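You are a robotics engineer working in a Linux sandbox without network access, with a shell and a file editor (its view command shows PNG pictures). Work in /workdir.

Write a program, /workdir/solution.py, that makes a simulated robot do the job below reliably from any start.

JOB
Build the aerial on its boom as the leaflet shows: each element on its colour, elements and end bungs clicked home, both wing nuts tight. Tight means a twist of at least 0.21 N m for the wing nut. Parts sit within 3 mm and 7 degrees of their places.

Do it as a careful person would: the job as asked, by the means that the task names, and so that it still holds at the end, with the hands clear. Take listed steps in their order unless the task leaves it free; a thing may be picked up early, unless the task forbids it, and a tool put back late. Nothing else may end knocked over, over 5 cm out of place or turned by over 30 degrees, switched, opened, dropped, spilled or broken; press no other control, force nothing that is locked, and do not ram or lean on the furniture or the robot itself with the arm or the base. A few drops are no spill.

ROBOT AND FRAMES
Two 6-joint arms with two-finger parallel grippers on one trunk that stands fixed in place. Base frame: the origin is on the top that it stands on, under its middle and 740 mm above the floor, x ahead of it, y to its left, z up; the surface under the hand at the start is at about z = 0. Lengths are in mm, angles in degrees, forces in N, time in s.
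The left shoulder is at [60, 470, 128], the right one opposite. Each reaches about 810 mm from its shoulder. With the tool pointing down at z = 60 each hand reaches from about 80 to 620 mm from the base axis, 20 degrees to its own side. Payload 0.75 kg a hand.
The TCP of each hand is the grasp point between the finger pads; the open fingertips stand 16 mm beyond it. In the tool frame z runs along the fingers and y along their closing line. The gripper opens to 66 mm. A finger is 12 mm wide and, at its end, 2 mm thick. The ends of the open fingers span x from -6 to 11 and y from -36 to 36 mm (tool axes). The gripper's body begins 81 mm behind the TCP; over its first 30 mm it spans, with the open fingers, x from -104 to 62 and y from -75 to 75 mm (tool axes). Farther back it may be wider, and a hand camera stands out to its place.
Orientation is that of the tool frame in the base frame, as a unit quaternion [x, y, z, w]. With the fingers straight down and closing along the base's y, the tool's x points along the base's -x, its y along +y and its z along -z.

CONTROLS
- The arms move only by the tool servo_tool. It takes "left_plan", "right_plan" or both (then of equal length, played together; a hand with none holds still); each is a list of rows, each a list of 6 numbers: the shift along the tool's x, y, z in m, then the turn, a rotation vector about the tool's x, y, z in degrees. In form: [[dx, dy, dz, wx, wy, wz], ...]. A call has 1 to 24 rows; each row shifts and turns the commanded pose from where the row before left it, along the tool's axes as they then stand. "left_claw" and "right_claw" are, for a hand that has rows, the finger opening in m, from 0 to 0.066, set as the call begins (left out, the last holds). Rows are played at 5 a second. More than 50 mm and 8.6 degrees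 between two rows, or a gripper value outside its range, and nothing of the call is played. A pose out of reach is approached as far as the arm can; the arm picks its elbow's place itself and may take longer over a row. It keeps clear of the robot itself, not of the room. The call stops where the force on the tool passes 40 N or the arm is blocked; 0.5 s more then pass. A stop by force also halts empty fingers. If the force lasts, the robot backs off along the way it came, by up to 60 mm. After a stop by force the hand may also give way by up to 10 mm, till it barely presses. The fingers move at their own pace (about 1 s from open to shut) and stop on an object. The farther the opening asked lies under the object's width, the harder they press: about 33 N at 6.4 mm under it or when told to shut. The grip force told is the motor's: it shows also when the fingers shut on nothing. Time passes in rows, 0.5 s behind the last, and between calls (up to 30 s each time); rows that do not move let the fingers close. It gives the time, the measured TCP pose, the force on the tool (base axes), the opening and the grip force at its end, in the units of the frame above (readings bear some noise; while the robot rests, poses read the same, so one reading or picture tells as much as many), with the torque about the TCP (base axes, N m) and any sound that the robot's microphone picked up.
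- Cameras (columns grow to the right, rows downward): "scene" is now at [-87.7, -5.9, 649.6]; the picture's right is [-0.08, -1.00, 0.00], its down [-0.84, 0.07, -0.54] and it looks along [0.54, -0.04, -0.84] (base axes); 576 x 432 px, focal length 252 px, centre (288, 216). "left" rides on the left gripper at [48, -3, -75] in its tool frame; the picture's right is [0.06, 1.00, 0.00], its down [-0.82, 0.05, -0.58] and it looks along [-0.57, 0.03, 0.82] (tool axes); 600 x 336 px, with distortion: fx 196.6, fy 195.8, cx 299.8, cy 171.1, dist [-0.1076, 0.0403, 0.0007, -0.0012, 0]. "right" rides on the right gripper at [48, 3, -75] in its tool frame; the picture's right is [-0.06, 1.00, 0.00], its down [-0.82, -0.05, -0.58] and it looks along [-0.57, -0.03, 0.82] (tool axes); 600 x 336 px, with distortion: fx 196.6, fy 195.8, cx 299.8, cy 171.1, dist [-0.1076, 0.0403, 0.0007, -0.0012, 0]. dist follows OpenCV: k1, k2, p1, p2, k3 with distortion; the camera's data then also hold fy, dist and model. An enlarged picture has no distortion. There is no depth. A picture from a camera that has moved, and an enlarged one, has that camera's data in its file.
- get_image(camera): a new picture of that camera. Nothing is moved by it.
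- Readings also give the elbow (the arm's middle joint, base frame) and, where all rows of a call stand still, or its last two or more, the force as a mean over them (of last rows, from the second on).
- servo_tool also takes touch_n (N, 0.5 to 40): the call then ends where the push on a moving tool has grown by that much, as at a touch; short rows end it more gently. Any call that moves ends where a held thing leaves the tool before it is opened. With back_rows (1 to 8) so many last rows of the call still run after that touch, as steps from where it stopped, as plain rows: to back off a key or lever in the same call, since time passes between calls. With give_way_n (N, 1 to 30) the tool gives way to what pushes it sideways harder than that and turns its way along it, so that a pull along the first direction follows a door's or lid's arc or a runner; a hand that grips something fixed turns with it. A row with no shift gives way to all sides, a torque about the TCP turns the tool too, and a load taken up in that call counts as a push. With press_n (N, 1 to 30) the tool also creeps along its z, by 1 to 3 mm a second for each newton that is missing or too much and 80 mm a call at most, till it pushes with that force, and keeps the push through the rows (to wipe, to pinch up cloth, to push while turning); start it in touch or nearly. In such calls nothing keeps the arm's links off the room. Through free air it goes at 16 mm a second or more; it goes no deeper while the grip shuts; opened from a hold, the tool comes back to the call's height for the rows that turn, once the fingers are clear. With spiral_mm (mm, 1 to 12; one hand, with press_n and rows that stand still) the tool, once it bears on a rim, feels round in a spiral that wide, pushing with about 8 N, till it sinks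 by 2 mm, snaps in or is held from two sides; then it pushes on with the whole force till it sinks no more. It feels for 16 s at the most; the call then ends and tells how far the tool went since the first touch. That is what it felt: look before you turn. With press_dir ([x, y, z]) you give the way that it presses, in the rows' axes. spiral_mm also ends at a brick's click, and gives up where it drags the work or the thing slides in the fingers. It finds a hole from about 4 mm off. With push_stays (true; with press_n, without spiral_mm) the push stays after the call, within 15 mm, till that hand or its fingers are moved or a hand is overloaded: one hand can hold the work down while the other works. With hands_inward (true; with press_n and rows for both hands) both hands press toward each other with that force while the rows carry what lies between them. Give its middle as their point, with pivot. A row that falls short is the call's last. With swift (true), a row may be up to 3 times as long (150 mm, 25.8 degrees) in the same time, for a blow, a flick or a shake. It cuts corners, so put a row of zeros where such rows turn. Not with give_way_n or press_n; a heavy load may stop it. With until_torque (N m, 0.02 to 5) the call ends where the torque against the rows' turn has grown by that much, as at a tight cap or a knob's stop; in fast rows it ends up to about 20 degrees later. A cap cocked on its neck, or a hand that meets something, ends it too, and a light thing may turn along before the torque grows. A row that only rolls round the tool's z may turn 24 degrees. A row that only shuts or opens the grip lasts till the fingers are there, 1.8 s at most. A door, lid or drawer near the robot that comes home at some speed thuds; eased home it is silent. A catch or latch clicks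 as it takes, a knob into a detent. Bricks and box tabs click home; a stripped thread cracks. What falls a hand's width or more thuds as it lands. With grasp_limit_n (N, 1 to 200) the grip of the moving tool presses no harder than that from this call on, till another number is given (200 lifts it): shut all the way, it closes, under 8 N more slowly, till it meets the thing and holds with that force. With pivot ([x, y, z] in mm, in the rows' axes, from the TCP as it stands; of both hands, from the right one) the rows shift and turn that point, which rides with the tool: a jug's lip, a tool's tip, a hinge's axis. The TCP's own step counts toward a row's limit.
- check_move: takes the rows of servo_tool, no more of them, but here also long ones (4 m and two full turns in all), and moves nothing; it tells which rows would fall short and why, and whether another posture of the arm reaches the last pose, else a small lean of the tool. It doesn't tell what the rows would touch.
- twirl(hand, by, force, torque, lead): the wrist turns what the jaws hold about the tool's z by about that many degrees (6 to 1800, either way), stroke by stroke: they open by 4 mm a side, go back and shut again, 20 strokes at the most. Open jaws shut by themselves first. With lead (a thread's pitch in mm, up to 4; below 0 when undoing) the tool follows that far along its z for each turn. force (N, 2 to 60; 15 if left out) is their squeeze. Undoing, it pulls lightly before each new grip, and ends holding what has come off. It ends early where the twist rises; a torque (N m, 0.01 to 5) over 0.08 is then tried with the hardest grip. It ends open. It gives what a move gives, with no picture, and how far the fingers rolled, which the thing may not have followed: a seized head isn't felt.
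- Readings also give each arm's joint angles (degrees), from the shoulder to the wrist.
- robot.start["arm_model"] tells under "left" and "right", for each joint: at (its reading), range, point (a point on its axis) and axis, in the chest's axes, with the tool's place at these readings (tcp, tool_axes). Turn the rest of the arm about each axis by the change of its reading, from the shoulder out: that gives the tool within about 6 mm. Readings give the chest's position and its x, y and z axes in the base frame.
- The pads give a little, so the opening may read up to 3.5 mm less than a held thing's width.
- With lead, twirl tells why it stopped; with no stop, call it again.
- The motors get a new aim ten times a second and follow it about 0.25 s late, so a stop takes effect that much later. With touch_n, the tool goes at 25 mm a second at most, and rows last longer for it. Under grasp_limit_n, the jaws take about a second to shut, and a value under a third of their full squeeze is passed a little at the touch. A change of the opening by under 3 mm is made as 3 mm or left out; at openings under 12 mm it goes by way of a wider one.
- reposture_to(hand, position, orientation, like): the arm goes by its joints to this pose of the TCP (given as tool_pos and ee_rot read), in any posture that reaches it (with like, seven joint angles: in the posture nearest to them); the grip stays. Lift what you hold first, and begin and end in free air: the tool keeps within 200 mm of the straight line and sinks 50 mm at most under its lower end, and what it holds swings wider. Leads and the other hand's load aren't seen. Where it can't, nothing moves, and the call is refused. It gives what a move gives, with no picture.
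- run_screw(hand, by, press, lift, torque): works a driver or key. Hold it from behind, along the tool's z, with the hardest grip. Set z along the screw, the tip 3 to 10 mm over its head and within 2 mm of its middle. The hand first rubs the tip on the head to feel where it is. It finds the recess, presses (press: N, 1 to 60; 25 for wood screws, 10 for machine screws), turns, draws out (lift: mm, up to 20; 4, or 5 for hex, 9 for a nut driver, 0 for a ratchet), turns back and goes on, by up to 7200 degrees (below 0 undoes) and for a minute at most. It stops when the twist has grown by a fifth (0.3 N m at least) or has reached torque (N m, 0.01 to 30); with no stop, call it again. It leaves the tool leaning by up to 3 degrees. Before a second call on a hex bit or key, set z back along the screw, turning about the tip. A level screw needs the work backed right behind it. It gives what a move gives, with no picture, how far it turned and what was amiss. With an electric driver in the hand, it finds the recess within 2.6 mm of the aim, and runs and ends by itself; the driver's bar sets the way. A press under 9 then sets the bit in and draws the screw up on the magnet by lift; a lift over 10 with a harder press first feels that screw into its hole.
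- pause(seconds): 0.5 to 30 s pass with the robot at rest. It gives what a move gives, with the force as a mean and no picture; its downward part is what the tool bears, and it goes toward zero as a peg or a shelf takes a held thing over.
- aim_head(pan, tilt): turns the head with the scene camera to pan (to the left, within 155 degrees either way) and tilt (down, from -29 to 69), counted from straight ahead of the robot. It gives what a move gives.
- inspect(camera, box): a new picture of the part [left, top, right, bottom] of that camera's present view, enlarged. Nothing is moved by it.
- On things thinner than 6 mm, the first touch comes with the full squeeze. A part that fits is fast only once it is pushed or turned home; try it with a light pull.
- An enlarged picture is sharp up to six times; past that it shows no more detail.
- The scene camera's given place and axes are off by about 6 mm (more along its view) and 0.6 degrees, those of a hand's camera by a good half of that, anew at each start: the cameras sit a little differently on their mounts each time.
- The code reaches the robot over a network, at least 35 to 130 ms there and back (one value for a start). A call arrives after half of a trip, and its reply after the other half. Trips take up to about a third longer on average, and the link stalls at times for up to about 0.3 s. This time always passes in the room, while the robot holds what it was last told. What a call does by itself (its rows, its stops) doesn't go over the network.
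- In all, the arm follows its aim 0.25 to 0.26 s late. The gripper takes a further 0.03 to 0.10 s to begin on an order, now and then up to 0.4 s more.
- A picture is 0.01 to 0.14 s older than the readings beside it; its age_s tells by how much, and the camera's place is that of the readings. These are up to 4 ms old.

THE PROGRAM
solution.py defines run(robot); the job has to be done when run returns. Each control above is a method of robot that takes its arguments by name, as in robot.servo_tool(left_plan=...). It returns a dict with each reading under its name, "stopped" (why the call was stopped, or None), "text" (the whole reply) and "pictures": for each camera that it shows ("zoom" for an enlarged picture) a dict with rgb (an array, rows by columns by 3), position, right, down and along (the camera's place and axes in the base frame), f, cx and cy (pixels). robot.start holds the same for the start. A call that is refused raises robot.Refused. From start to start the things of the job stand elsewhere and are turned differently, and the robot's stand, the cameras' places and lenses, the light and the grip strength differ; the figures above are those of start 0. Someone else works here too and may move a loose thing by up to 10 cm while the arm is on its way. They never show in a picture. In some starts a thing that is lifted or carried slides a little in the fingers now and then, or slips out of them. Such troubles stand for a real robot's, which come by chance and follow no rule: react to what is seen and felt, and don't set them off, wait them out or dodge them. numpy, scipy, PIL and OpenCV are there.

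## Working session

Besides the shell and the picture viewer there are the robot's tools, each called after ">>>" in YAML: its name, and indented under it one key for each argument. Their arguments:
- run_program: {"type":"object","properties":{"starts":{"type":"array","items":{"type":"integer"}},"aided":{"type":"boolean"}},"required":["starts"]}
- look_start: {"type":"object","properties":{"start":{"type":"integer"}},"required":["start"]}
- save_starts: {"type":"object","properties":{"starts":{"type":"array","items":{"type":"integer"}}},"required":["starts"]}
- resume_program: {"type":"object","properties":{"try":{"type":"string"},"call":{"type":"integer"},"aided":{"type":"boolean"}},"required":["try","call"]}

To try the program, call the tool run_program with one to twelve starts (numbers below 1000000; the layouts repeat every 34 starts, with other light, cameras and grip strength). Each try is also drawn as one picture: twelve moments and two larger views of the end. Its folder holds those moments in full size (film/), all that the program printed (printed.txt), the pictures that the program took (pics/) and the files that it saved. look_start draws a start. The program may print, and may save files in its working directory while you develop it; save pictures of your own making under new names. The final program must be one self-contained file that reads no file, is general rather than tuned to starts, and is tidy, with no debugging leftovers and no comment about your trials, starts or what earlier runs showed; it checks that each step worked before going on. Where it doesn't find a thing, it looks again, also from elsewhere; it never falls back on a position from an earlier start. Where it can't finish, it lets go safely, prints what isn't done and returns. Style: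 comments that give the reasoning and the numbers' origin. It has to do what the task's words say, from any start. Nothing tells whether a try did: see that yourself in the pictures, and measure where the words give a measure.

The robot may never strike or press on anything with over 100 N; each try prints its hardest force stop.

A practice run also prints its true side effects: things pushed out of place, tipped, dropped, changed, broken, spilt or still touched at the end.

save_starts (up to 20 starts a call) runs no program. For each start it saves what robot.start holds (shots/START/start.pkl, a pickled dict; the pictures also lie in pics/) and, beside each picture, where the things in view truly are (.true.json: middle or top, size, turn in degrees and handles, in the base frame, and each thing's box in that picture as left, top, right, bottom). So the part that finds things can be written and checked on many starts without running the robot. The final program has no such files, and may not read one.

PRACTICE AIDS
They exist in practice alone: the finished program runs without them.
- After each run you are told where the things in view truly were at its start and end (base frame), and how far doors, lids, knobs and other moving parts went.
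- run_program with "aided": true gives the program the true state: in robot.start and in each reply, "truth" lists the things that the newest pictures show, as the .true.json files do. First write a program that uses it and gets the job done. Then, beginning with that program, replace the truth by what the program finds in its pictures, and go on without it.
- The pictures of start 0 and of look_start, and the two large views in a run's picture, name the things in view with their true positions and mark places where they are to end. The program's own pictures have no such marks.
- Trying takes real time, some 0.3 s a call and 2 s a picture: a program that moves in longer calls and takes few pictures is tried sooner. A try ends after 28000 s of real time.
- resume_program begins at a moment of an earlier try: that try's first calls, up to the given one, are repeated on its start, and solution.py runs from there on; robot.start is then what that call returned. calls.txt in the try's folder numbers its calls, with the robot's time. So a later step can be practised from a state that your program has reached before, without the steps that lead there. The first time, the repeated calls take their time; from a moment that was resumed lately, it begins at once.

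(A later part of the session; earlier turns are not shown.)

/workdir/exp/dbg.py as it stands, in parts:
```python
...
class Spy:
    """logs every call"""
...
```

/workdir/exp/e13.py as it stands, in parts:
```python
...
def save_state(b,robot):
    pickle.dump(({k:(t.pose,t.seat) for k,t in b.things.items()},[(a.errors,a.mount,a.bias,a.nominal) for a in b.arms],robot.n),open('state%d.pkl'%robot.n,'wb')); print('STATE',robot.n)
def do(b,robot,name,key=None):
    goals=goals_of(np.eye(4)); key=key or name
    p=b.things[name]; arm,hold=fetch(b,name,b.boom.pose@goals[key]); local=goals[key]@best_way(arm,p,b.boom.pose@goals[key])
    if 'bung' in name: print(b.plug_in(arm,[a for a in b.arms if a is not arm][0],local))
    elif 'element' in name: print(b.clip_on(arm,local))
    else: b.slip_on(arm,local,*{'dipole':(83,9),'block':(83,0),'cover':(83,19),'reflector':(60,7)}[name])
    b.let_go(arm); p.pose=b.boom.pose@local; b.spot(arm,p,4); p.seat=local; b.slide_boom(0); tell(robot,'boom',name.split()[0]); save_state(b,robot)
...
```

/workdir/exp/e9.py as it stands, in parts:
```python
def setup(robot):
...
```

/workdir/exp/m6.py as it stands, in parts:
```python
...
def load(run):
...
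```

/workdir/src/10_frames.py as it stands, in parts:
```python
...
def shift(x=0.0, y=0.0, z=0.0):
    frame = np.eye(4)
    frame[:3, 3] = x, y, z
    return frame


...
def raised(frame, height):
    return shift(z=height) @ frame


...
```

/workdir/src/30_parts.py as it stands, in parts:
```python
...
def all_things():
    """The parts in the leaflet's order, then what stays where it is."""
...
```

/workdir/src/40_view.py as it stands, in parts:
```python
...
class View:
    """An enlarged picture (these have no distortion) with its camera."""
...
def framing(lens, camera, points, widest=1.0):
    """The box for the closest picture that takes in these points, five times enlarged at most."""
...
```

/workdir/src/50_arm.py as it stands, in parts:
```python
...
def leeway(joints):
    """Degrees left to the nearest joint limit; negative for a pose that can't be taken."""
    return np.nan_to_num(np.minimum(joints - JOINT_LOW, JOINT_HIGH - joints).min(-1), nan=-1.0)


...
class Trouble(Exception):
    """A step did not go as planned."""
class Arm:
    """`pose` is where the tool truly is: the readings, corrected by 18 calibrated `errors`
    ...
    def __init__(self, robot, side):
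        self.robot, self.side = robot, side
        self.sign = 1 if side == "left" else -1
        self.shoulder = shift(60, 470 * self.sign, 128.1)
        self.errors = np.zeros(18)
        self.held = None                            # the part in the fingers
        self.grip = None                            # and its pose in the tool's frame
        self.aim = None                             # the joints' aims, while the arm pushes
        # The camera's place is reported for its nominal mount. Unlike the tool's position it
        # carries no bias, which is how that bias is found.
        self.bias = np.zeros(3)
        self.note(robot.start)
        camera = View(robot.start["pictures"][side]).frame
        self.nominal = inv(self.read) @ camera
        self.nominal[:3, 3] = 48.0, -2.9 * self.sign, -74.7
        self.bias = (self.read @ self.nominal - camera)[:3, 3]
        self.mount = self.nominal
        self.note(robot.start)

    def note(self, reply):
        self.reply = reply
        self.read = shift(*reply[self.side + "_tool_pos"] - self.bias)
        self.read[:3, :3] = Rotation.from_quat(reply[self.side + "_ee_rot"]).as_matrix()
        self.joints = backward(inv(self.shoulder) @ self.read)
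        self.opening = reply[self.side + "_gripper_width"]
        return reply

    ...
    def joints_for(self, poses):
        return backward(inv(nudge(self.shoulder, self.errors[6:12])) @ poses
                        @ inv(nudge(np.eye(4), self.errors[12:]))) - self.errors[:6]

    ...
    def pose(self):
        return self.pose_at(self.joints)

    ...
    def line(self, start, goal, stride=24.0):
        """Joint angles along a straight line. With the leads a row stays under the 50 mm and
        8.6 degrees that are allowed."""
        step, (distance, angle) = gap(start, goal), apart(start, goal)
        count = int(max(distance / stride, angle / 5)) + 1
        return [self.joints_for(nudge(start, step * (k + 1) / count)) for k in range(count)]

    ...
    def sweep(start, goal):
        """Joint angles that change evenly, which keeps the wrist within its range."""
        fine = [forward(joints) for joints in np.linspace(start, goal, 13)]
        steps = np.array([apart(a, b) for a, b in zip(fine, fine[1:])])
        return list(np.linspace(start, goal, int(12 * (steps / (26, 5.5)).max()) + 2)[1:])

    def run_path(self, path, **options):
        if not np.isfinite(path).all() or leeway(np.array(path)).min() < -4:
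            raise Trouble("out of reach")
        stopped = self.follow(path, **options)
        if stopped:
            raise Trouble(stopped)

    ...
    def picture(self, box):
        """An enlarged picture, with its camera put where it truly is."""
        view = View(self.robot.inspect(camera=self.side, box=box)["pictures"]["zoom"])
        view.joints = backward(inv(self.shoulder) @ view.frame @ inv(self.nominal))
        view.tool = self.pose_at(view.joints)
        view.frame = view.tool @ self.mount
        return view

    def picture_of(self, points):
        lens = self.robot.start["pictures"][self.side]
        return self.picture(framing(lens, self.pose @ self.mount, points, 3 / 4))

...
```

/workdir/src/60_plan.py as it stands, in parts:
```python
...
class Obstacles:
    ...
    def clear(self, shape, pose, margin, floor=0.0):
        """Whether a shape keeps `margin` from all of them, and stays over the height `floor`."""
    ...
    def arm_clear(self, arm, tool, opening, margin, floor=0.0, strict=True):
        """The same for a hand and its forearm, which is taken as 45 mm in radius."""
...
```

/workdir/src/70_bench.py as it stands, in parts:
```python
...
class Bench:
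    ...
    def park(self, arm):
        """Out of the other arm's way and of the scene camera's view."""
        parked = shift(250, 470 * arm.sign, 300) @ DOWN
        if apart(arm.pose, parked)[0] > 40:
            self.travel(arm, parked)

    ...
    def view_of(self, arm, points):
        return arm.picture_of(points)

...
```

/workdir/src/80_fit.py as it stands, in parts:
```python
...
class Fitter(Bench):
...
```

```bash
cd /workdir && cat src/70_bench.py src/80_fit.py
```

```text
# ---------------------------------------------------------------------------------------------
# The bench: what lies where, and how a hand looks at, takes and carries it
# ---------------------------------------------------------------------------------------------

def leverage(offset):
    """Turns a small step of a body at one point into its step at a point `offset` from there."""
    lever = np.eye(6)
    lever[:3, 3:] = -np.radians(np.cross(np.eye(3), offset))
    return lever


def local_spread(pose, deviations):
    """Six deviations along and about a pose's own axes, as a covariance in base axes."""
    axes = np.kron(np.eye(2), pose[:3, :3])
    return axes @ np.diag(np.square(deviations)) @ axes.T


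class Bench:
    def __init__(self, robot, things):
        self.robot, self.things = robot, things
        self.arms = [Arm(robot, side) for side in ("left", "right")]
        self.boom, self.cradle = things["boom"], things["cradle"]

    def obstacles(self, *but):
        held = [arm.held for arm in self.arms]
        return Obstacles([t for t in self.things.values() if t not in but and t not in held])

    # --- moving about ---

    def travel(self, arm, goal, margins=(18, 10, 4), **options):
        """Goes up, over and down to `goal`, no higher than it must: what slips then falls less."""
        obstacles, start = self.obstacles(), arm.pose

        def over(pose, height):
            """The pose at a height, drawn toward the shoulder if it is out of reach there."""
            inward = (arm.shoulder - pose)[:3, 3] * (1, 1, 0)
            for share in np.arange(0, 0.3, 0.02):
                via = raised(shift(*share * inward) @ pose, max(0, height - pose[2, 3]))
                if leeway(arm.joints_for(via)) > -2:
                    break
            return via

        def free(tool, margin):
            return (obstacles.arm_clear(arm, tool, max(arm.opening, options.get("opening", 0)),
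                                        margin, margin, strict=False)
                    and (arm.held is None
                         or obstacles.clear(arm.held.shape, tool @ arm.grip, margin, margin)))

        for margin, height in itertools.product(margins, range(60, 341, 35)):
            first, last = over(start, height), over(goal, height)
            ends = arm.joints_for(first), arm.joints_for(last)
            if np.isfinite(ends).all():
                across = arm.sweep(*ends)
                if all(free(arm.pose_at(joints), margin)
                       for joints in np.linspace(*ends, 2 * len(across) + 1)):
                    path = arm.line(start, first) + across + arm.line(last, goal)
                    return arm.run_path(path, **options)
        raise Trouble("no clear way for the %s hand" % arm.side)

    def park(self, arm):
        """Out of the other arm's way and of the scene camera's view."""
        parked = shift(250, 470 * arm.sign, 300) @ DOWN
        if apart(arm.pose, parked)[0] > 40:
            self.travel(arm, parked)

    def call_on(self, arm):
        for other in self.arms:
            if other is not arm:
                self.park(other)
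        arm.note(self.robot.pause(seconds=0.5))

    # --- looking with a hand ---

    def view_of(self, arm, points):
        return arm.picture_of(points)

    def hide_behind(self, view, arm, *but):
        """Tells a view what may stand in front of the things it is to find."""
        view.blockers = [(Shape(finger_solids(arm.opening)), view.tool, 1.5)]
        for thing in self.things.values():
            pose = view.tool @ arm.grip if thing is arm.held else thing.pose
            if thing not in but and pose is not None:
                distance = thing.shape.distance(carry(inv(pose), [view.eye, view.tool[:3, 3]]))
                if distance.min() < 150:
                    view.blockers.append((thing.shape, pose, 1.5 if thing.seat is None else 0.5))

    def calibrate(self, arm):
        """Finds the arm's errors from views of the boom, which stays the frame of reference.

        One wrist joint is usually off by 3 to 5 degrees and the shoulder by up to 10 mm; once
        these are known, the readings hold to about 1 mm and 0.3 degrees."""
        stiffness = np.diag(1 / np.square([1, 1, 1, 3, 3, 3, 5, 5, 4, .4, .4, .1, 1, 1, 1, .3, .3, .3]))
        stand = Shape([(solid, "") for thing in (self.boom, self.cradle)
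                       for solid in thing.shape.solids])

        def rates(joints):
            pose = arm.pose_at(joints)
            return np.array([gap(pose, arm.pose_at(joints, arm.errors + 0.01 * step)) / 0.01
                             for step in np.eye(18)]).T

        def measure(view, search):
            """The tool's true pose as this view tells it, and the weight of that."""
            view.tool = arm.pose_at(view.joints)
            view.frame = view.tool @ arm.mount
            self.hide_behind(view, arm, self.boom, self.cradle)
            about = shift(*view.tool[:3, 3])
            if search:
                fit = locate([view], stand, [about @ turn(z=yaw) @ inv(about) @ self.boom.pose
                                             for yaw in np.arange(-6, 6.1, 1.5)],
                             20, (10, 10, 10, 3, 3, 3))
            else:
                fit = refine([view], stand, self.boom.pose, self.boom.pose, (4, 4, 4, 1, 1, 1))
            if not search: debug_view(view, [(stand, fit.pose)], 'calib %.2f' % fit.support) #DBG
            lever = leverage(carry(fit.pose, stand.middle) - about[:3, 3])
            scatter = np.linalg.inv(lever.T @ fit.weight @ lever + 1e-6 * np.eye(6))
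            weight = np.linalg.inv(scatter + np.diag([.4, .4, .4, .15, .15, .15]) ** 2)
            return view.joints, self.boom.pose @ inv(fit.pose) @ view.tool, weight * (fit.support > 0.4)

        def solve(sightings):
            for round_ in range(6):
                normal, pull = stiffness.copy(), -stiffness @ arm.errors
                for joints, tool, weight in sightings:
                    miss, rate = gap(arm.pose_at(joints), tool), rates(joints)
                    weight = weight / (1 + (round_ > 0) * miss @ weight @ miss / 15)
                    normal += rate.T @ weight @ rate
                    pull += rate.T @ weight @ miss
                arm.errors = arm.errors + np.linalg.solve(normal, pull)

        self.call_on(arm)
        obstacles, stations = self.obstacles(), []
        for x, yaw, lean in itertools.product(range(-220, 221, 55), range(0, 360, 45), (0, 35, -35)):
            tool = self.boom.pose @ shift(x, 0, BOOM_TOP) @ turn(z=yaw) @ DOWN @ turn(y=lean)
            tool = tool @ shift(-15, 0, -85)
            joints = arm.joints_for(tool)
            if leeway(joints) > 8 and obstacles.arm_clear(arm, tool, 66, 25, 70):
                stations.append((tool, rates(joints) / np.array([[1, 1, 1, .3, .3, .3]]).T))
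        known, views, sightings = stiffness.copy(), [], []
        for count in range(7):
            # Each next station is the one that tells most about what is still unknown.
            tool, rate = max(stations, key=lambda s: np.linalg.slogdet(known + s[1].T @ s[1])[1])
            known += rate.T @ rate
            self.travel(arm, tool, margins=(25, 18))
            if count == 0:
                arm.calibrate_mount()
            views.append(arm.picture([130, 10, 470, 200]))
            sightings.append(measure(views[-1], True))
            solve(sightings)
        sightings = [measure(view, False) for view in views]
        solve(sightings)
        print('calib', arm.side, arm.errors, [gap(arm.pose_at(j), t).round(1) for j, t, w in sightings], [bool(w.any()) for j,t,w in sightings]) #DBG
        if sum(weight.any() for _, _, weight in sightings) < 4:
            raise Trouble("the %s hand can't make out the boom" % arm.side)

    def spot(self, arm, part, reach=12.0, guesses=None):
        """Finds a part on the table in this hand's picture. Gives the fit, and keeps it if good."""
        view = self.view_of(arm, carry(part.pose, box(*zip(np.maximum(part.shape.low, -45) - reach,
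                                                          np.minimum(part.shape.high, 90) + reach))))
        self.hide_behind(view, arm, part)
        fit = locate([view], part.shape, guesses or [part.pose], reach, part.kind.resting_spread)
        debug_view(view, [(part.shape, fit.pose)], 'spot %s %.2f' % (part.name, fit.support)); print('  spot', part.name, round(fit.support, 2), gap(part.pose, fit.pose)) #DBG
        if fit.support > 0.35:
            part.pose = fit.pose
        return fit

    def check_grip(self, arm, view=None):
        """Finds the held part in the fingers. They centre and square it; else it may slide."""
        part = arm.held
        view = view or self.view_of(arm, carry(arm.pose, box(70, 70, (-25, 45))))
        self.hide_behind(view, arm, part)
        pose = view.tool @ arm.grip
        fit = refine([view], part.shape, pose, pose, local_spread(view.tool, (3, 1, 3, 1.5, 4, 1.5)),
                     (20, 10, 5, 3))
        debug_view(view, [(part.shape, fit.pose)], 'grip %s %.2f' % (part.name, fit.support)); print('  grip', part.name, round(fit.support, 2), gap(arm.grip, inv(view.tool) @ fit.pose), arm.opening) #DBG
        if fit.support > 0.3:
            arm.grip = inv(view.tool) @ fit.pose
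        return fit

    # --- taking and putting down ---

    def take(self, move, part):
        arm, hold = move.arm, move.hold
        part.pose, way = move.taken, hold.tool
        self.call_on(arm)
        self.travel(arm, part.pose @ way @ shift(z=-LOOK_BACK), opening=hold.width + PLAY)
        for back in (20, 0):
            if self.spot(arm, part, 12 if back else 4).support < 0.35:
                raise Trouble("the %s is not where it was" % part.name)
            goal = part.pose @ way @ shift(z=-back)
            arm.move(goal, 8.0)
            arm.settle(goal, 1.5 if back else 0.8, 3.0 if back else 1.0)
        arm.open_to(0)
        print('  closed', arm.opening, hold.width, gap(goal, arm.pose)) #DBG
        if not hold.width - 5 < arm.opening < hold.width + 3:
            arm.open_to(hold.width + PLAY)
            arm.move(arm.pose @ shift(z=-LOOK_BACK))
            raise Trouble("the fingers missed the %s" % part.name)
        tool, obstacles = arm.pose, self.obstacles(part)
        arm.held, arm.grip = part, inv(way)
        for step in obstacles.way_out(arm, tool, part, arm.grip, hold.width) or [60 * Z]:
            arm.move(shift(*step) @ tool, 10.0)
        self.check_grip(arm)

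    def let_go(self, arm, back=LOOK_BACK):
        part, arm.held = arm.held, None
        part.pose = arm.pose @ arm.grip
        arm.open_to(arm.opening + PLAY)
        arm.move(arm.pose @ shift(z=-back), 10.0)

    def put_down(self, arm, place):
        part = arm.held
        self.travel(arm, raised(place, 45) @ inv(arm.grip))
        self.check_grip(arm)
        tool = place @ inv(arm.grip)
        lowest = carry(tool, hand_shape(round(arm.opening)).corners)[:, 2].min()
        tool = raised(tool, max(0.5, 0.5 - lowest))
        arm.move(tool, 8.0)
        arm.settle(tool, 2.0, 1.2)
        self.let_go(arm)
        part.pose = place
        self.spot(arm, part)


# ---------------------------------------------------------------------------------------------
# Fitting the parts to the boom, which lies loose in its cradle and slides along it at 1 N
# ---------------------------------------------------------------------------------------------

# Places tried for a hole that has 0.8 mm of play on its stud: the aim, then two rings round it.
PECKS = [np.zeros(3), *ring((0, 0, 0), UP, 1.2, 6), *ring((0, 0, 0), UP, 2.4, 12)]
PUSHES = (4, 10, 15, 20, 24, 27, 30)        # N; push fits go home at 5 to about 25


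def snapped(reply):
    return any(word in reply.get("heard", "") for word in ("snap", "click"))


class Fitter(Bench):

    def slide_boom(self, way):
        self.boom.pose = self.boom.pose @ shift(x=way)
        for part in self.things.values():
            if part.seat is not None:
                part.pose = self.boom.pose @ part.seat

    def see_boom(self, arm, point, reach=8):
        """The boom's pose as this hand sees it round a point of it, true to 0.3 mm there."""
        guess = self.boom.pose
        view = self.view_of(arm, carry(guess, point + box(70 + 2 * reach, 50, (-20, 10))))
        self.hide_behind(view, arm, self.boom)
        lever = leverage(guess[:3, :3] @ (self.boom.shape.middle - point))
        spread = lever @ local_spread(guess, (3, 3, 1.5, 0.5, 0.4, 0.5)) @ lever.T
        starts = [guess @ shift(x=x) for x in range(-reach, reach + 1, 4)]
        fit = max((refine([view], self.boom.shape, start, start, spread, (16, 8, 4, 3))
                   for start in starts), key=lambda fit: fit.support)
        debug_view(view, [(self.boom.shape, fit.pose)], 'boom %.2f' % fit.support); print('  boom', round(fit.support, 2), carry(inv(guess) @ fit.pose, point) - point, gap(guess, fit.pose)[3:]) #DBG
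        if fit.support < 0.35:
            raise Trouble("the boom can't be made out")
        self.slide_boom((carry(inv(guess) @ fit.pose, point) - point)[0])
        return fit.pose

    def sight(self, arm, seat, tip):
        """Carries the held part over the peg or stud whose tip is at that height, and gives the
        seat's pose in the base frame. It is seen from 32 mm to one side, where the part does not
        hide it and the camera looks nearly straight down on it."""
        over = raised(seat, tip + 9 - seat[2, 3])
        tool = self.boom.pose @ over @ inv(arm.grip)
        aside = tool[:3, :2] @ (-32, 8) * (1, 1, 0)
        self.travel(arm, shift(*aside) @ tool)
        self.check_grip(arm)
        boom = self.see_boom(arm, np.array([seat[0, 3], 0, tip]))
        arm.move(boom @ over @ inv(arm.grip), 8.0)
        return boom @ seat

    def peck(self, arm, place, entry, depth):
        """Lowers the held part from just over where it meets the boom, `entry` above its place,
        till it has gone `depth` past that. Gives the place at which it did."""
        for offset in PECKS:
            tool = shift(*offset) @ place @ inv(arm.grip)
            arm.move(raised(tool, entry + 3), 4.0)
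            arm.settle(raised(tool, entry + 3), 0.45, 1.2)
            arm.move(raised(tool, entry - depth - 4), 2.0)
            print('  peck', offset, gap(tool, arm.pose), 'past entry', entry - gap(tool, arm.pose)[2], arm.reply[arm.side + '_wrist_force']) #DBG
            if arm.pose[2, 3] > tool[2, 3] + entry - depth:
                arm.push(raised(tool, entry - depth - 4), -3 * Z)
                ease(arm)
                print('   push', gap(tool, arm.pose)) #DBG
            if arm.pose[2, 3] < tool[2, 3] + entry - depth:
                return shift(*offset) @ place
        raise Trouble("the %s does not go on" % arm.held.name)

    def clip_on(self, arm, seat):
        """An element's legs meet the boom 9 mm over its seat and its peg 4 mm over it."""
        place = self.sight(arm, seat, 49)
        tool = place @ inv(arm.grip)
        arm.move(raised(tool, 12), 4.0)
        arm.settle(raised(tool, 12), 0.5, 1.2)
        arm.move(tool, 2.0)
        for force in PUSHES:
            reply = arm.push(tool, -force * Z)
            print('  push', force, gap(tool, arm.pose), reply[arm.side + '_wrist_force'], reply.get('heard')) #DBG
            if snapped(reply) or reply["stopped"]:
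                break
        ease(arm)
        return snapped(reply)

    def slip_on(self, arm, seat, tip, roof):
        """Lowers a part over a stud; `roof` is the height in the part at which its hole begins."""
        place = self.peck(arm, self.sight(arm, seat, tip), tip - roof - seat[2, 3], 4)
        tool = place @ inv(arm.grip)
        arm.move(tool, 3.0)
        print('  down', gap(tool, arm.pose)) #DBG
        arm.push(tool, -4 * Z)
        print('  push', gap(tool, arm.pose)) #DBG
        ease(arm)

    def hold_boom(self, arm, busy):
        """Grips the boom from above, as near to the other hand's work as their bodies allow."""
        obstacles = self.obstacles(self.boom, self.cradle)
        side = -np.sign(busy)
        grips = [(x, hold) for x in (120, 150, 95, 30, 0, 180, -30)
                 for hold in holds((side * x, 0, 33), Y, -Z, 15, leans=(15, -15))]
        for x, hold in sorted(grips, key=lambda grip: grip[1].use == "free"):
            tool = self.boom.pose @ hold.tool
            if leeway(arm.joints_for(tool)) > 8 and obstacles.can_take(arm, tool, hold, 6):
                break
        else:
            raise Trouble("the %s hand can't get at the boom" % arm.side)
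        self.travel(arm, tool @ shift(z=-30), opening=15 + PLAY)
        tool = self.see_boom(arm, np.array([side * x, 0, BOOM_TOP])) @ hold.tool
        arm.move(tool, 8.0)
        arm.settle(tool, 0.5, 1.5)
        arm.open_to(0)
        if not 10 < arm.opening < 18:
            raise Trouble("the %s hand missed the boom" % arm.side)

    def plug_in(self, arm, helper, seat):
        """The helper holds the boom against the push. The spigot is 10 mm long."""
        inward = self.boom.pose[:3, :3] @ seat[:3, 2]
        end = np.array([np.sign(seat[0, 3]) * BOOM_END, 0, BOOM_AXIS])
        self.travel(arm, shift(*-22 * inward + 6 * Z) @ self.boom.pose @ seat @ inv(arm.grip))
        self.hold_boom(helper, end[0])
        arm.note(helper.reply)
        self.check_grip(arm)
        for back in (20, 13):
            tool = self.see_boom(arm, end, 8 if back > 15 else 0) @ seat @ inv(arm.grip)
            arm.move(shift(*-back * inward) @ tool, 4.0)
            arm.settle(shift(*-back * inward) @ tool, 0.5, 0.6)
        arm.move(shift(*-5 * inward) @ tool, 1.5)
        print('  in', gap(tool, arm.pose)) #DBG
        helper.note(arm.reply)
        brace = helper.pose
        for force in PUSHES:
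            reply = strain({arm: arm.aim_for(tool, force * inward),
                            helper: helper.aim_for(brace, -force * inward - 2 * Z)})
            print('  push', force, gap(tool, arm.pose), gap(brace, helper.pose), reply[arm.side + '_wrist_force'], reply[helper.side + '_wrist_force'], reply.get('heard')) #DBG
            if snapped(reply) or reply["stopped"]:
                break
        ease(arm, helper)
        self.slide_boom(gap(brace, helper.pose)[:3] @ self.boom.pose[:3, 0])
        helper.open_to(15 + PLAY)
        helper.move(helper.pose @ shift(z=-LOOK_BACK), 10.0)
        arm.note(helper.reply)
        return snapped(reply)
```

```bash
cd /workdir && cat exp/s1.py exp/dbg.py exp/truth.py exp/e9.py exp/e13.py exp/e14.py; cat tools/dev.py; ls runs | tail -50
```

```text
exec(open('/workdir/tools/dev.py').read())
import io, contextlib
DV=[]
def debug_view(view,items,label): DV.append((view,items,label))
class FakeHead:
    def __init__(s,st):
        s.pics=[loadpic(f) for f in sorted(glob.glob(f'/workdir/runs/02[23]_start{st}/pics/*zoom.png'))]; s.error=np.eye(4); s.n=0
        s.wide=loadpic(sorted(glob.glob(f'/workdir/runs/02[23]_start{st}/pics/*scene.png'))[-1])
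    def view(s,p):
        v=View(p); v.frame=v.frame@s.error; v.blockers=[(ROBOT_FEET,np.eye(4),0.)]; return v
    def picture_of(s,pts):
        s.n+=1; V=[s.view(p) for p in s.pics]
        if np.ptp(pts[:,2])>200: return V[-1]
        c=pts.mean(0); v=max(V[:8],key=lambda v:(np.minimum(v.project(c),v.size-v.project(c))/v.size).min())
        return v if v.shows(c[None],20)[0] or 1 else s.view(s.wide)
def survey(st):
    things=all_things(); h=FakeHead(st); views=[h.view(p) for p in h.pics[:8]]
    stand=Shape([(s,'') for k in('boom','cradle') for s in things[k].shape.solids])
    things['boom'].pose=things['cradle'].pose=find_boom(h,views,stand); things['leaflet'].pose=find_leaflet(h,things['leaflet'])
    T=list(things.values()); search(h,views,T[:13],T[13:])
    return things,h
if __name__=='__main__':
  for st in map(int,sys.argv[1:]):
    t=time.time(); buf=io.StringIO(); DV.clear()
    with contextlib.redirect_stdout(buf): things,h=survey(st)
    L=buf.getvalue().split('\n'); open(f'/tmp/sv{st}.txt','w').write(buf.getvalue())
    print(st,'%.0fs'%(time.time()-t),h.n,'pics',L[0][:10],L[1][:12],'missing',[k for k,x in things.items() if x.pose is None],'boom',things['boom'].pose[:2,3].round())
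    pickle.dump({k:x.pose for k,x in things.items()},open(f'/workdir/exp/sv{st}.pkl','wb'))
    v=h.view(h.wide); v.blockers=[]; Image.fromarray(overlay(v,[(x.shape,x.pose) for x in things.values() if x.pose is not None],2)[80:760]).save(f'/tmp/sv{st}.png')
    f=f'/workdir/shots/{st}/pics/000_scene.true.json'
    tr=json.load(open(f))['things'] if glob.glob(f) else []
    if tr:
        tb=[x for x in tr if 'boom' in x['name']][0]; C=shift(*tb['centre'][:2])@turn(z=tb['yaw'])@inv(things['boom'].pose); P=np.array([x['centre'] for x in tr])
        print('   ',{k[:9]:np.linalg.norm((P-carry(C,x.middle))[:,:2],axis=1).min().round(1).item() for k,x in things.items() if x.pose is not None})

import os
np.set_printoptions(precision=2, suppress=True, linewidth=200)
_dbg=[0]
def debug_view(view,items,label):
    im=view.rgb.copy()
    for n,(shape,pose) in enumerate(items):
        for u in Outline(view,shape,pose,spacing=4,limit=1500).pixels:
            x,y=np.round(u).astype(int); im[y,x]=[(0,255,0),(255,0,255),(0,255,255),(255,255,0)][n%4]
    _dbg[0]+=1; cv2.putText(im,'%d %s'%(_dbg[0],label),(3,14),0,.5,(255,255,0),1)
    cv2.imwrite('v%03d.jpg'%_dbg[0],im[...,::-1],[1,88]); print('[v%d]'%_dbg[0],end='')
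    if KEEP_VIEWS: pickle.dump(dict(label=label,rgb=cv2.imencode('.png',view.rgb)[1],focal=view.focal,centre=view.centre,frame=view.frame,pose=items[0][1],blockers=[(s.solids,p,m) for s,p,m in view.blockers]),open('v%03d.pkl'%_dbg[0],'wb'))
KEEP_VIEWS=True
import pickle, re
class Spy:
    """logs every call"""
    KNOWN=('tool_pos','ee_rot','wrist_force','torque','gripper_width','gripper_force','joint angles','elbow','chest','head pan','time','text','pictures','stopped','truth','joints allow','mean force','stops so far')
    def __init__(s,robot):
        s._r=robot; s.start=robot.start; s.Refused=robot.Refused; s.n=0; s.f=open('log.txt','w'); s.loud=False; s.truth={}
    def __getattr__(s,name):
        fn=getattr(s._r,name)
        def call(**kw):
            r=fn(**kw); s.n+=1
            o={k:(len(v) if k.endswith('plan') else np.round(v,3).tolist() if isinstance(v,(float,list,tuple,np.ndarray)) else v) for k,v in kw.items()}
            line='#%d %s %s'%(s.n,name,o)
            sides=[h for h in('left','right') if h+'_plan' in kw or kw.get('hand')==h]
            for h in sides:
                line+=' t=%.0f p=%s q=%s F=%s T=%s w=%.1f g=%.0f'%(r['time'],np.array(r[h+'_tool_pos']),np.array(r[h+'_joint angles']),np.array(r.get(h+'_mean force',r[h+'_wrist_force'])),np.array(r[h+'_torque']),r[h+'_gripper_width'],r[h+'_gripper_force'])
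            extra={k:v for k,v in r.items() if not any(x in k for x in s.KNOWN) and k not in('age_s',)}
            if extra: line+=' EXTRA %s'%extra
            if r.get('stopped'): line+=' STOP '+r['stopped']
            told=[l for l in r['text'].split('\n') if not re.match(r'(time|left|right|chest|head pan|truth|stops so|stopped)',l.strip())] if name not in('inspect','get_image') else []
            told=[l for l in told if l.strip() and not re.match(r'\s*(played|all) ',l)]
            s.f.write(line+' | '+' / '.join(told)[:600]+'\n'); s.f.flush()
            if s.loud and name not in('inspect','get_image') or 'passed its limit' in (r.get('stopped') or ''): print('   ',line,'|',' / '.join(told)[:400])
            s.last=r
            return r
        return call

np.set_printoptions(precision=2, suppress=True, linewidth=200)
def make_things():
    K={c:element_kind(c) for c in ELEMENT_LENGTHS}
    nut,bung=nut_kind(),bung_kind()
    T=[Thing(c+' element',k) for c,k in K.items()]
    T+=[Thing('bung 1',bung),Thing('bung 2',bung),Thing('nut 1',nut),Thing('nut 2',nut),Thing('dipole',dipole_kind()),Thing('block',drilled_kind(26,16.7,'brass')),Thing('cover',drilled_kind(41,21.8,'orange')),Thing('reflector',reflector_kind()),
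        Thing('boom',Kind(boom_shape())),Thing('cradle',Kind(cradle_shape())),Thing('leaflet',Kind(leaflet_shape(),spacing=8.))]
    return {t.name:t for t in T}
def truth_guesses(things,truth):
    """name -> candidate poses"""
    G={}; n={'wing nut':0,'black end bung':0}
    for t in truth:
        nm=t['name']; at=shift(*t['centre'][:2]); yaw=t['yaw']
        if nm in n: n[nm]+=1; key=('nut %d' if 'nut' in nm else 'bung %d')%n[nm]
        else: key={'loop dipole':'dipole','brass matching block':'block','orange rain cover':'cover','three-rod reflector':'reflector','aerial boom':'boom'}.get(nm,nm)
        if key not in things: continue
        R=things[key].kind.rests
        if key=='boom': G['boom']=G['cradle']=[at@turn(z=yaw)]
        elif key=='leaflet': G[key]=[at@turn(z=yaw+90)]
        elif 'element' in key: G[key]=[at@turn(z=yaw+a)@R[1 if t['tilt']>45 else 0] for a in(0,180,90,270)]
        elif 'nut' in key: G[key]=[at@turn(z=yaw+a)@R[1 if t['tilt']>45 else 0] for a in(0,180,90,270)]
        elif 'bung' in key: G[key]=[at@turn(z=yaw)@R[0 if t['tilt']>135 else 1]]
        else: G[key]=[at@turn(z=yaw)@R[0]]
    return G

def setup(robot):
    things=make_things(); tr=robot.start['truth']; G=truth_guesses(things,tr['things'] if isinstance(tr,dict) else tr)
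    for k,g in G.items(): things[k].pose=g[0]
    b=Fitter(robot,things)
    for a in b.arms: a.note(robot.pause(seconds=.5)); b.park(a)
    cam=View(robot.get_image(camera='scene')['pictures']['scene'])
    for k,g in G.items():
        if len(g)>1:
            u=cam.project(g[0][:3,3]); v=View(robot.inspect(camera='scene',box=[int(x) for x in np.r_[u-(48,36),u+(48,36)]])['pictures']['zoom'])
            fits=[locate([v],things[k].shape,[x],25,(10,10,2,2,2,3)) for x in g]; i=int(np.argmax([f.support for f in fits])); things[k].pose=g[i]; print(k,i,np.array([f.support for f in fits]))
    for a in b.arms: b.calibrate(a)
    return b
def goals_of(B):
    goals={'bung 1':B@shift(254,0,37.5)@turn(y=-90),'bung 2':B@shift(-254,0,37.5)@turn(y=90)}
    for c,x in BANDS.items(): goals[c+' element']=B@shift(x,0,36)
    goals['dipole']=B@shift(LONG_STUD[0],0,36); goals['block']=B@shift(LONG_STUD[0],0,49.5); goals['cover']=B@shift(LONG_STUD[0],0,49.5); goals['reflector']=B@shift(SHORT_STUD[0],0,38)
    goals['nut 1']=B@shift(LONG_STUD[0],0,72); goals['nut 2']=B@shift(SHORT_STUD[0],0,50)
    return goals
def fetch(b,name,goal,take=True):
    p=b.things[name]
    for it in range(5):
        ob=b.obstacles(p)
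        def can(arm,hold): return any((goal@w@hold.tool)[2,2]<-.9 and leeway(arm.joints_for(raised(goal@w@hold.tool,40)))>3 for w in p.kind.alike)
        m=Route(b.arms,p,ob,5).next_move(goal,can) or Route(b.arms,p,ob,2).next_move(goal,can)
        if m is None: raise Trouble('no route')
        print(name,m.arm.side,[h is m.hold for h in p.kind.holds].index(True),m.hold.use,'mount' if m.put is None else m.put[:2,3].round())
        if m.put is None and not take: return
        b.take(m,p)
        if m.put is None: return m.arm,m.hold
        b.put_down(m.arm,m.put)
def best_way(arm,p,goal):
    return max(p.kind.alike,key=lambda w:min(leeway(arm.joints_for(raised(goal@w@inv(arm.grip),40))),30)-1000*((goal@w@inv(arm.grip))[2,2]>-.8))
def tell(robot,*names,cam='scene'):
    r=robot.get_image(camera=cam); tr=r['truth']; tr=tr['things'] if isinstance(tr,dict) else tr
    for t in tr:
        if any(n in t['name'] for n in names): print('   TRUTH',t['name'],t['centre'],t['yaw'],t.get('tilt'),{k:v for k,v in t.items() if k not in('name','centre','yaw','tilt','box','size')})
def save_state(b,robot):
    pickle.dump(({k:(t.pose,t.seat) for k,t in b.things.items()},[(a.errors,a.mount,a.bias,a.nominal) for a in b.arms],robot.n),open('state%d.pkl'%robot.n,'wb')); print('STATE',robot.n)
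def do(b,robot,name,key=None):
    goals=goals_of(np.eye(4)); key=key or name
    p=b.things[name]; arm,hold=fetch(b,name,b.boom.pose@goals[key]); local=goals[key]@best_way(arm,p,b.boom.pose@goals[key])
    if 'bung' in name: print(b.plug_in(arm,[a for a in b.arms if a is not arm][0],local))
    elif 'element' in name: print(b.clip_on(arm,local))
    else: b.slip_on(arm,local,*{'dipole':(83,9),'block':(83,0),'cover':(83,19),'reflector':(60,7)}[name])
    b.let_go(arm); p.pose=b.boom.pose@local; b.spot(arm,p,4); p.seat=local; b.slide_boom(0); tell(robot,'boom',name.split()[0]); save_state(b,robot)
def run(robot):
    robot=Spy(robot); b=setup(robot)
    for a in (('dipole',),('block',),('cover',),('reflector',)):
        try: do(b,robot,*a)
        except Trouble as e: print('TROUBLE',a,e); return
def run(robot):
    arms=[Arm(robot,s) for s in('left','right')]
    for a in arms:
        a.note(robot.pause(seconds=.5)); a.run_path(a.sweep(a.joints,a.joints_for(shift(250,470*a.sign,300)@DOWN)))
    robot.aim_head(pan=-8,tilt=58)
    robot.get_image(camera='scene')
    for top in (90,200):
        for left in (40,150,260,370): robot.inspect(camera='scene',box=[left,top,left+192,top+144])
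    robot.inspect(camera='scene',box=[150,30,400,218])
import glob, pickle, json, time, sys
for f in sorted(glob.glob('/workdir/src/*.py')): exec(compile(open(f).read(),f,'exec'))
np.set_printoptions(precision=2, suppress=True, linewidth=200)
from PIL import Image
def overlay(view,items,k=1):
    im=cv2.resize(view.rgb,None,fx=k,fy=k,interpolation=cv2.INTER_CUBIC).copy()
    for n,(shape,pose) in enumerate(items):
        o=Outline(view,shape,pose,spacing=3/k,limit=3000)
        for u in o.pixels:
            x,y=np.round((u+.5)*k-.5).astype(int); im[y,x]=[(0,255,0),(255,0,255),(0,255,255),(255,255,0)][n%4]
    return im
def sheet(ims,cols,out,labels=None):
    w=max(i.shape[1] for i in ims); h=max(i.shape[0] for i in ims); rows=(len(ims)+cols-1)//cols
    s=np.zeros((h*rows,w*cols,3),np.uint8)
    for k,i in enumerate(ims):
        y,x=h*(k//cols),w*(k%cols); s[y:y+i.shape[0],x:x+i.shape[1]]=i
        if labels: cv2.putText(s,labels[k],(x+3,y+14),cv2.FONT_HERSHEY_SIMPLEX,.45,(255,255,0),1)
    Image.fromarray(s).save(out)
def loadpic(path):
    d=json.load(open(path.replace('.png','.json'))); d['rgb']=np.array(Image.open(path).convert('RGB')); return d
def tool_of(r,h):
    T=shift(*r[h+'_tool_pos']); T[:3,:3]=Rotation.from_quat(r[h+'_ee_rot']).as_matrix(); return T
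def fit_shape(make,par,free,data,iters=4,reach=5):
    """data: list of [view,pose,prior,spread]; fits the free parameters with the poses."""
    for it in range(iters):
        shape=make(par); N=np.eye(len(free))*1/1.0**2; g=np.zeros(len(free)); sup=[]
        dV=[]
        for k in free:
            q=dict(par); q[k]+=1e-3; dV.append((make(q).corners-shape.corners)/1e-3)
        for d in data:
            view,pose,prior,spread=d
            pose,s,_=refine([view],shape,pose,pose,spread,(reach,3)); d[1]=pose; sup.append(s)
            o=Outline(view,shape,pose,spacing=2,limit=3000); off,w=o.edges_near(reach,1.0)
            wd=reach/2 if it<iters-2 else 1.2
            fits=w*np.exp(-.5*(off/wd)**2); pk=np.arange(len(o)),fits.argmax(1); r=off[pk]; w=fits[pk]/20
            cols=[]
            def col(P,e): return ((view.project(P)-o.pixels)*o.normals).sum(1)/e
            for j in range(6): cols.append(col(carry(nudge(pose,np.eye(6)[j]*1e-3),o.points),1e-3))
            for D in dV:
                a,b=D[shape.ends[o.edge]].transpose(1,0,2); cols.append(col(carry(pose,o.points+1e-3*(a+o.share[:,None]*(b-a))),1e-3))
            J=np.array(cols).T; A=(J.T*w)@J; bb=(J.T*w)@r; A[:6,:6]+=np.diag(1/np.square(spread))
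            K=np.linalg.solve(A[:6,:6],A[:6,6:]); N+=A[6:,6:]-A[6:,:6]@K; g+=bb[6:]-K.T@bb[:6]
        st=np.linalg.solve(N,g)
        for k,s in zip(free,st): par[k]+=s
    print({k:(round(float(par[k]),2),round(float(s),2)) for k,s in zip(free,np.sqrt(np.diag(np.linalg.inv(N))))},np.array(sup))
    return make(par)
def load_view(f):
    d=pickle.load(open(f,'rb')); v=View.__new__(View); v.rgb=cv2.imdecode(d['rgb'],1); v.size=np.array(v.rgb.shape[1::-1]); v.focal,v.centre,v.frame=d['focal'],d['centre'],d['frame']
    v.blockers=[(Shape([(s,'') for s in sol]),p,m) for sol,p,m in d['blockers']]; v.slopes={}; v.masks=None; v.label=d['label']; v.pose=d['pose']; return v
def views_of(pattern,word):
    return [load_view(f) for f in sorted(glob.glob(pattern)) if word in pickle.load(open(f,'rb'))['label']]
001_start0
003_start0
004_start1
005_start1
006_start1
007_start0
008_start16
009_start1
010_start1
011_start1
012_start16
012_start17
013_start1
014_start1
015_start1
015_start16
016_start1
016_start16
017_start1
018_start1
019_start16
020_start16
021_start19
022_start0
022_start10
022_start11
022_start12
022_start13
022_start2
022_start3
022_start4
022_start5
022_start7
022_start8
022_start9
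023_start1
023_start14
023_start15
023_start16
023_start17
023_start18
023_start19
023_start6
```

View /workdir/start0/pics/000_scene.png

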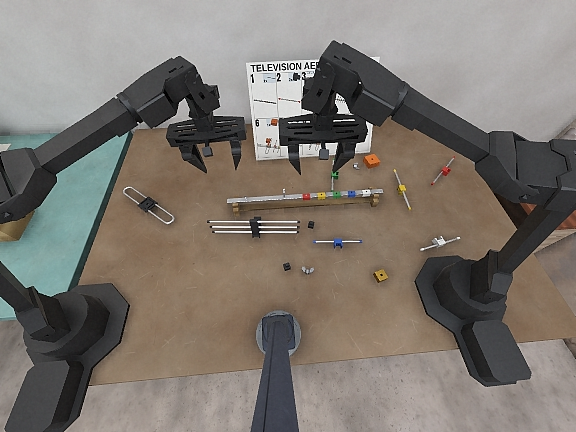

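```bash
cd /workdir && cat shots/1/pics/000_scene.true.json | python3 -c "
import json,sys
d=json.load(sys.stdin)
print({k:v for k,v in d.items() if k!='things'})
for t in d['things']: print(t)
"; ls runs/021_start19 | head -30; ls exp
```

```text
{'time_s': 0.0}
{'name': 'loop dipole', 'centre': [275.0, 403.0, 9.0], 'size': [44.0, 229.0, 18.0], 'yaw': 96.0, 'tilt': 0, 'foot_top_z': [0.0, 18.0], 'box': [116, 228, 142, 302]}
{'name': 'brass matching block', 'centre': [514.0, 45.0, 9.0], 'size': [26.0, 26.0, 17.0], 'yaw': 49.0, 'tilt': 0, 'foot_top_z': [0.0, 17.0], 'box': [253, 184, 264, 195]}
{'name': 'orange rain cover', 'centre': [295.0, 19.0, 11.0], 'size': [41.0, 41.0, 22.0], 'yaw': 17.0, 'tilt': 0, 'foot_top_z': [0.0, 22.0], 'box': [259, 235, 278, 255]}
{'name': 'three-rod reflector', 'centre': [376.0, 294.0, 42.0], 'size': [68.0, 250.0, 84.0], 'yaw': 90.0, 'tilt': 0, 'foot_top_z': [0.0, 84.0], 'box': [146, 182, 189, 266]}
{'name': 'red element', 'centre': [320.0, -521.0, 9.0], 'size': [18.0, 176.0, 24.0], 'yaw': -48.0, 'tilt': 90, 'foot_top_z': [0.0, 18.0], 'box': [419, 207, 478, 241]}
{'name': 'yellow element', 'centre': [463.0, -284.0, 9.0], 'size': [18.0, 164.0, 24.0], 'yaw': 83.0, 'tilt': 90, 'foot_top_z': [0.0, 18.0], 'box': [352, 176, 362, 215]}
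{'name': 'green element', 'centre': [431.0, -28.0, 9.0], 'size': [18.0, 152.0, 24.0], 'yaw': 3.0, 'tilt': 90, 'foot_top_z': [-2.0, 21.0], 'box': [276, 190, 286, 227]}
{'name': 'blue element', 'centre': [109.0, -229.0, 9.0], 'size': [18.0, 140.0, 24.0], 'yaw': 14.0, 'tilt': 90, 'foot_top_z': [0.0, 18.0], 'box': [343, 290, 395, 311]}
{'name': 'white element', 'centre': [161.0, -27.0, 9.0], 'size': [18.0, 128.0, 24.0], 'yaw': -113.0, 'tilt': 90, 'foot_top_z': [0.0, 18.0], 'box': [281, 267, 298, 315]}
{'name': 'wing nut', 'centre': [367.0, -382.0, 7.0], 'size': [33.0, 14.0, 18.0], 'yaw': 75.0, 'tilt': 90, 'foot_top_z': [0.0, 14.0], 'box': [390, 213, 402, 220]}
{'name': 'wing nut', 'centre': [459.0, -346.0, 7.0], 'size': [33.0, 14.0, 18.0], 'yaw': 144.0, 'tilt': 90, 'foot_top_z': [0.0, 14.0]}
{'name': 'black end bung', 'centre': [315.0, 187.0, 12.0], 'size': [17.0, 17.0, 24.0], 'yaw': -113.0, 'tilt': 180, 'foot_top_z': [0.0, 24.0], 'box': [206, 239, 215, 248]}
{'name': 'black end bung', 'centre': [237.0, 70.0, 12.0], 'size': [17.0, 17.0, 24.0], 'yaw': -109.0, 'tilt': 180, 'foot_top_z': [0.0, 24.0], 'box': [247, 261, 255, 269]}
{'name': 'aerial boom', 'centre': [378.0, -10.0, 56.0], 'size': [480.0, 15.0, 53.0], 'yaw': -90.0, 'tilt': 0, 'foot_top_z': [30.0, 83.0], 'box': [194, 207, 356, 224]}
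{'name': 'leaflet', 'centre': [676.0, -3.0, 133.0], 'size': [420.0, 193.0, 265.0], 'yaw': -92.0, 'tilt': 0, 'foot_top_z': [0.0, 265.0], 'box': [197, 79, 331, 178]}
calls.txt
film
film.png
log.txt
pics
printed.txt
solution.py
v001.jpg
v001.pkl
v002.jpg
v002.pkl
v003.jpg
v003.pkl
v004.jpg
v004.pkl
v005.jpg
v005.pkl
v006.jpg
v006.pkl
v007.jpg
v007.pkl
c1.py
dbg.py
e1.py
e10.py
e11.py
e12.py
e13.py
e14.py
e2.py
e3.py
e4.py
e5.py
e6.py
e7.py
e8.py
e9.py
kin.py
lib0.py
m1.py
m2.py
m3.py
m4.py
m5.py
m6.pkl
m6.py
m7.py
m8.py
p1.py
s1.py
sv1.pkl
sv6.pkl
truth.py
```

```bash
cd /workdir && python3 - <<'E'
import re
s=open('src/70_bench.py').read()
a=s.index('    def travel(self'); b=s.index('    def park(self')
new='''    def way_to(self, arm, goal, margins=(18, 10, 4), opening=0):
        """Joint angles that go up, over and down to `goal`, no higher than they must: what slips
        then falls less. Near the leaflet, the turning is done nearer to the robot."""
        obstacles, start = self.obstacles(), arm.pose
        opening = max(arm.opening, opening)

        def over(pose, height):
            """The pose at a height, drawn toward the shoulder if it is out of reach there."""
            inward = (arm.shoulder - pose)[:3, 3] * (1, 1, 0)
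            for share in np.arange(0, 0.3, 0.02):
                via = raised(shift(*share * inward) @ pose, max(0, height - pose[2, 3]))
                if leeway(arm.joints_for(via)) > -2:
                    break
            return via

        def free(path, margin):
            if not np.isfinite(path).all() or leeway(np.array(path)).min() < -4:
                return False
            halfway = [(a + b) / 2 for a, b in zip(path, path[1:])]
            for tool in map(arm.pose_at, path + halfway):
                if not (obstacles.arm_clear(arm, tool, opening, margin, margin, strict=False)
                        and (arm.held is None
                             or obstacles.clear(arm.held.shape, tool @ arm.grip, margin, margin))):
                    return False
            return True

        for margin, back, height in itertools.product(margins, (0, 70, 140), range(60, 341, 35)):
            stops = [over(pose, height) for pose in (start, shift(-back) @ start,
                                                     shift(-back) @ goal, goal)]
            ends = arm.joints_for(np.array(stops))
            if np.isfinite(ends).all():
                across = [ends[0]] + [joints for a, b in zip(ends, ends[1:]) if (a != b).any()
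                                      for joints in arm.sweep(a, b)]
                rise, fall = arm.line(start, stops[0]), arm.line(stops[-1], goal)
                if free(across, margin) and free(rise[1:] + [ends[0]], 0.5) and free(fall, 0.5):
                    return rise + across[1:] + fall
        return None

    def travel(self, arm, goal, **options):
        path = self.way_to(arm, goal, opening=options.get("opening", 0))
        if path is None:
            raise Trouble("no clear way for the %s hand" % arm.side)
        arm.run_path(path, **options)

'''
s=s[:a]+new+s[b:]
s=s.replace('''            tool, rate = max(stations, key=lambda s: np.linalg.slogdet(known + s[1].T @ s[1])[1])
            known += rate.T @ rate
            self.travel(arm, tool, margins=(25, 18))
''','''            stations.sort(key=lambda s: -np.linalg.slogdet(known + s[1].T @ s[1])[1])
            for tool, rate in stations:
                path = self.way_to(arm, tool, margins=(22,))
                if path is not None:
                    break
            else:
                raise Trouble("the %s hand can't get over the boom" % arm.side)
            known += rate.T @ rate
            arm.run_path(path)
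''')
s=s.replace("[1, 1, 1, 3, 3, 3, 5, 5, 4, .4, .4, .1, 1, 1, 1, .3, .3, .3]","[1, 1, 1, 3, 3, 3, 9, 9, 4, .4, .4, .1, 1, 1, 1, .3, .3, .3]")
s=s.replace('''    def view_of(self, arm, points):
        return arm.picture_of(points)

''','').replace('self.view_of(arm, ','arm.picture_of(')
open('src/70_bench.py','w').write(s)
s=open('src/80_fit.py').read().replace('self.view_of(arm, ','arm.picture_of(')
open('src/80_fit.py','w').write(s)
s=open('src/50_arm.py').read()
s=s.replace('''        camera = View(robot.start["pictures"][side]).frame
''','''        self.lens = robot.start["pictures"][side]
        camera = View(self.lens).frame
''').replace('''        lens = self.robot.start["pictures"][self.side]
        return self.picture(framing(lens, self.pose''','''        return self.picture(framing(self.lens, self.pose''')
open('src/50_arm.py','w').write(s)

s=open('exp/truth.py').read()
a=s.index('def make_things'); b=s.index('def truth_guesses')
s=s[:a]+'make_things=all_things\n'+s[b:]
s=s.replace("key=('nut %d' if 'nut' in nm else 'bung %d')%n[nm]","key=('first','second')[n[nm]-1]+(' nut' if 'nut' in nm else ' bung')")
open('exp/truth.py','w').write(s)
s=open('exp/e9.py').read()
for o,n in (("'bung 1'","'first bung'"),("'bung 2'","'second bung'"),("'nut 1'","'first nut'"),("'nut 2'","'second nut'")): s=s.replace(o,n)
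open('exp/e9.py','w').write(s)
s=open('exp/e13.py').read()
a=s.index('def save_state'); b=s.index('def do(')
s=s[:a]+'''def save_state(b,robot):
    pickle.dump(({k:(t.pose,t.seat) for k,t in b.things.items()},[{k:(v.name if k=='held' and v else v) for k,v in a.__dict__.items() if k!='robot'} for a in b.arms],robot.n),open('state%d.pkl'%robot.n,'wb')); print('STATE',robot.n)
def load_state(robot,path):
    T,A,robot.n=pickle.load(open(path,'rb')); things=all_things()
    for k,(p,s) in T.items(): things[k].pose,things[k].seat=p,s
    b=Fitter.__new__(Fitter); b.robot,b.things,b.boom,b.cradle=robot,things,things['boom'],things['cradle']; b.arms=[]
    r=robot.pause(seconds=.5)
    for d in A:
        a=Arm.__new__(Arm); a.__dict__.update(d); a.robot=robot; a.held=things.get(a.held); a.note(r); b.arms.append(a)
    return b
'''+s[b:]
s=s.replace("robot=Spy(robot); b=setup(robot)","robot=Spy(robot); b=setup(robot); save_state(b,robot)")
open('exp/e13.py','w').write(s)
E
tools/build.sh exp/dbg.py exp/truth.py exp/e9.py exp/e13.py
```

```text
1662 solution.py
```

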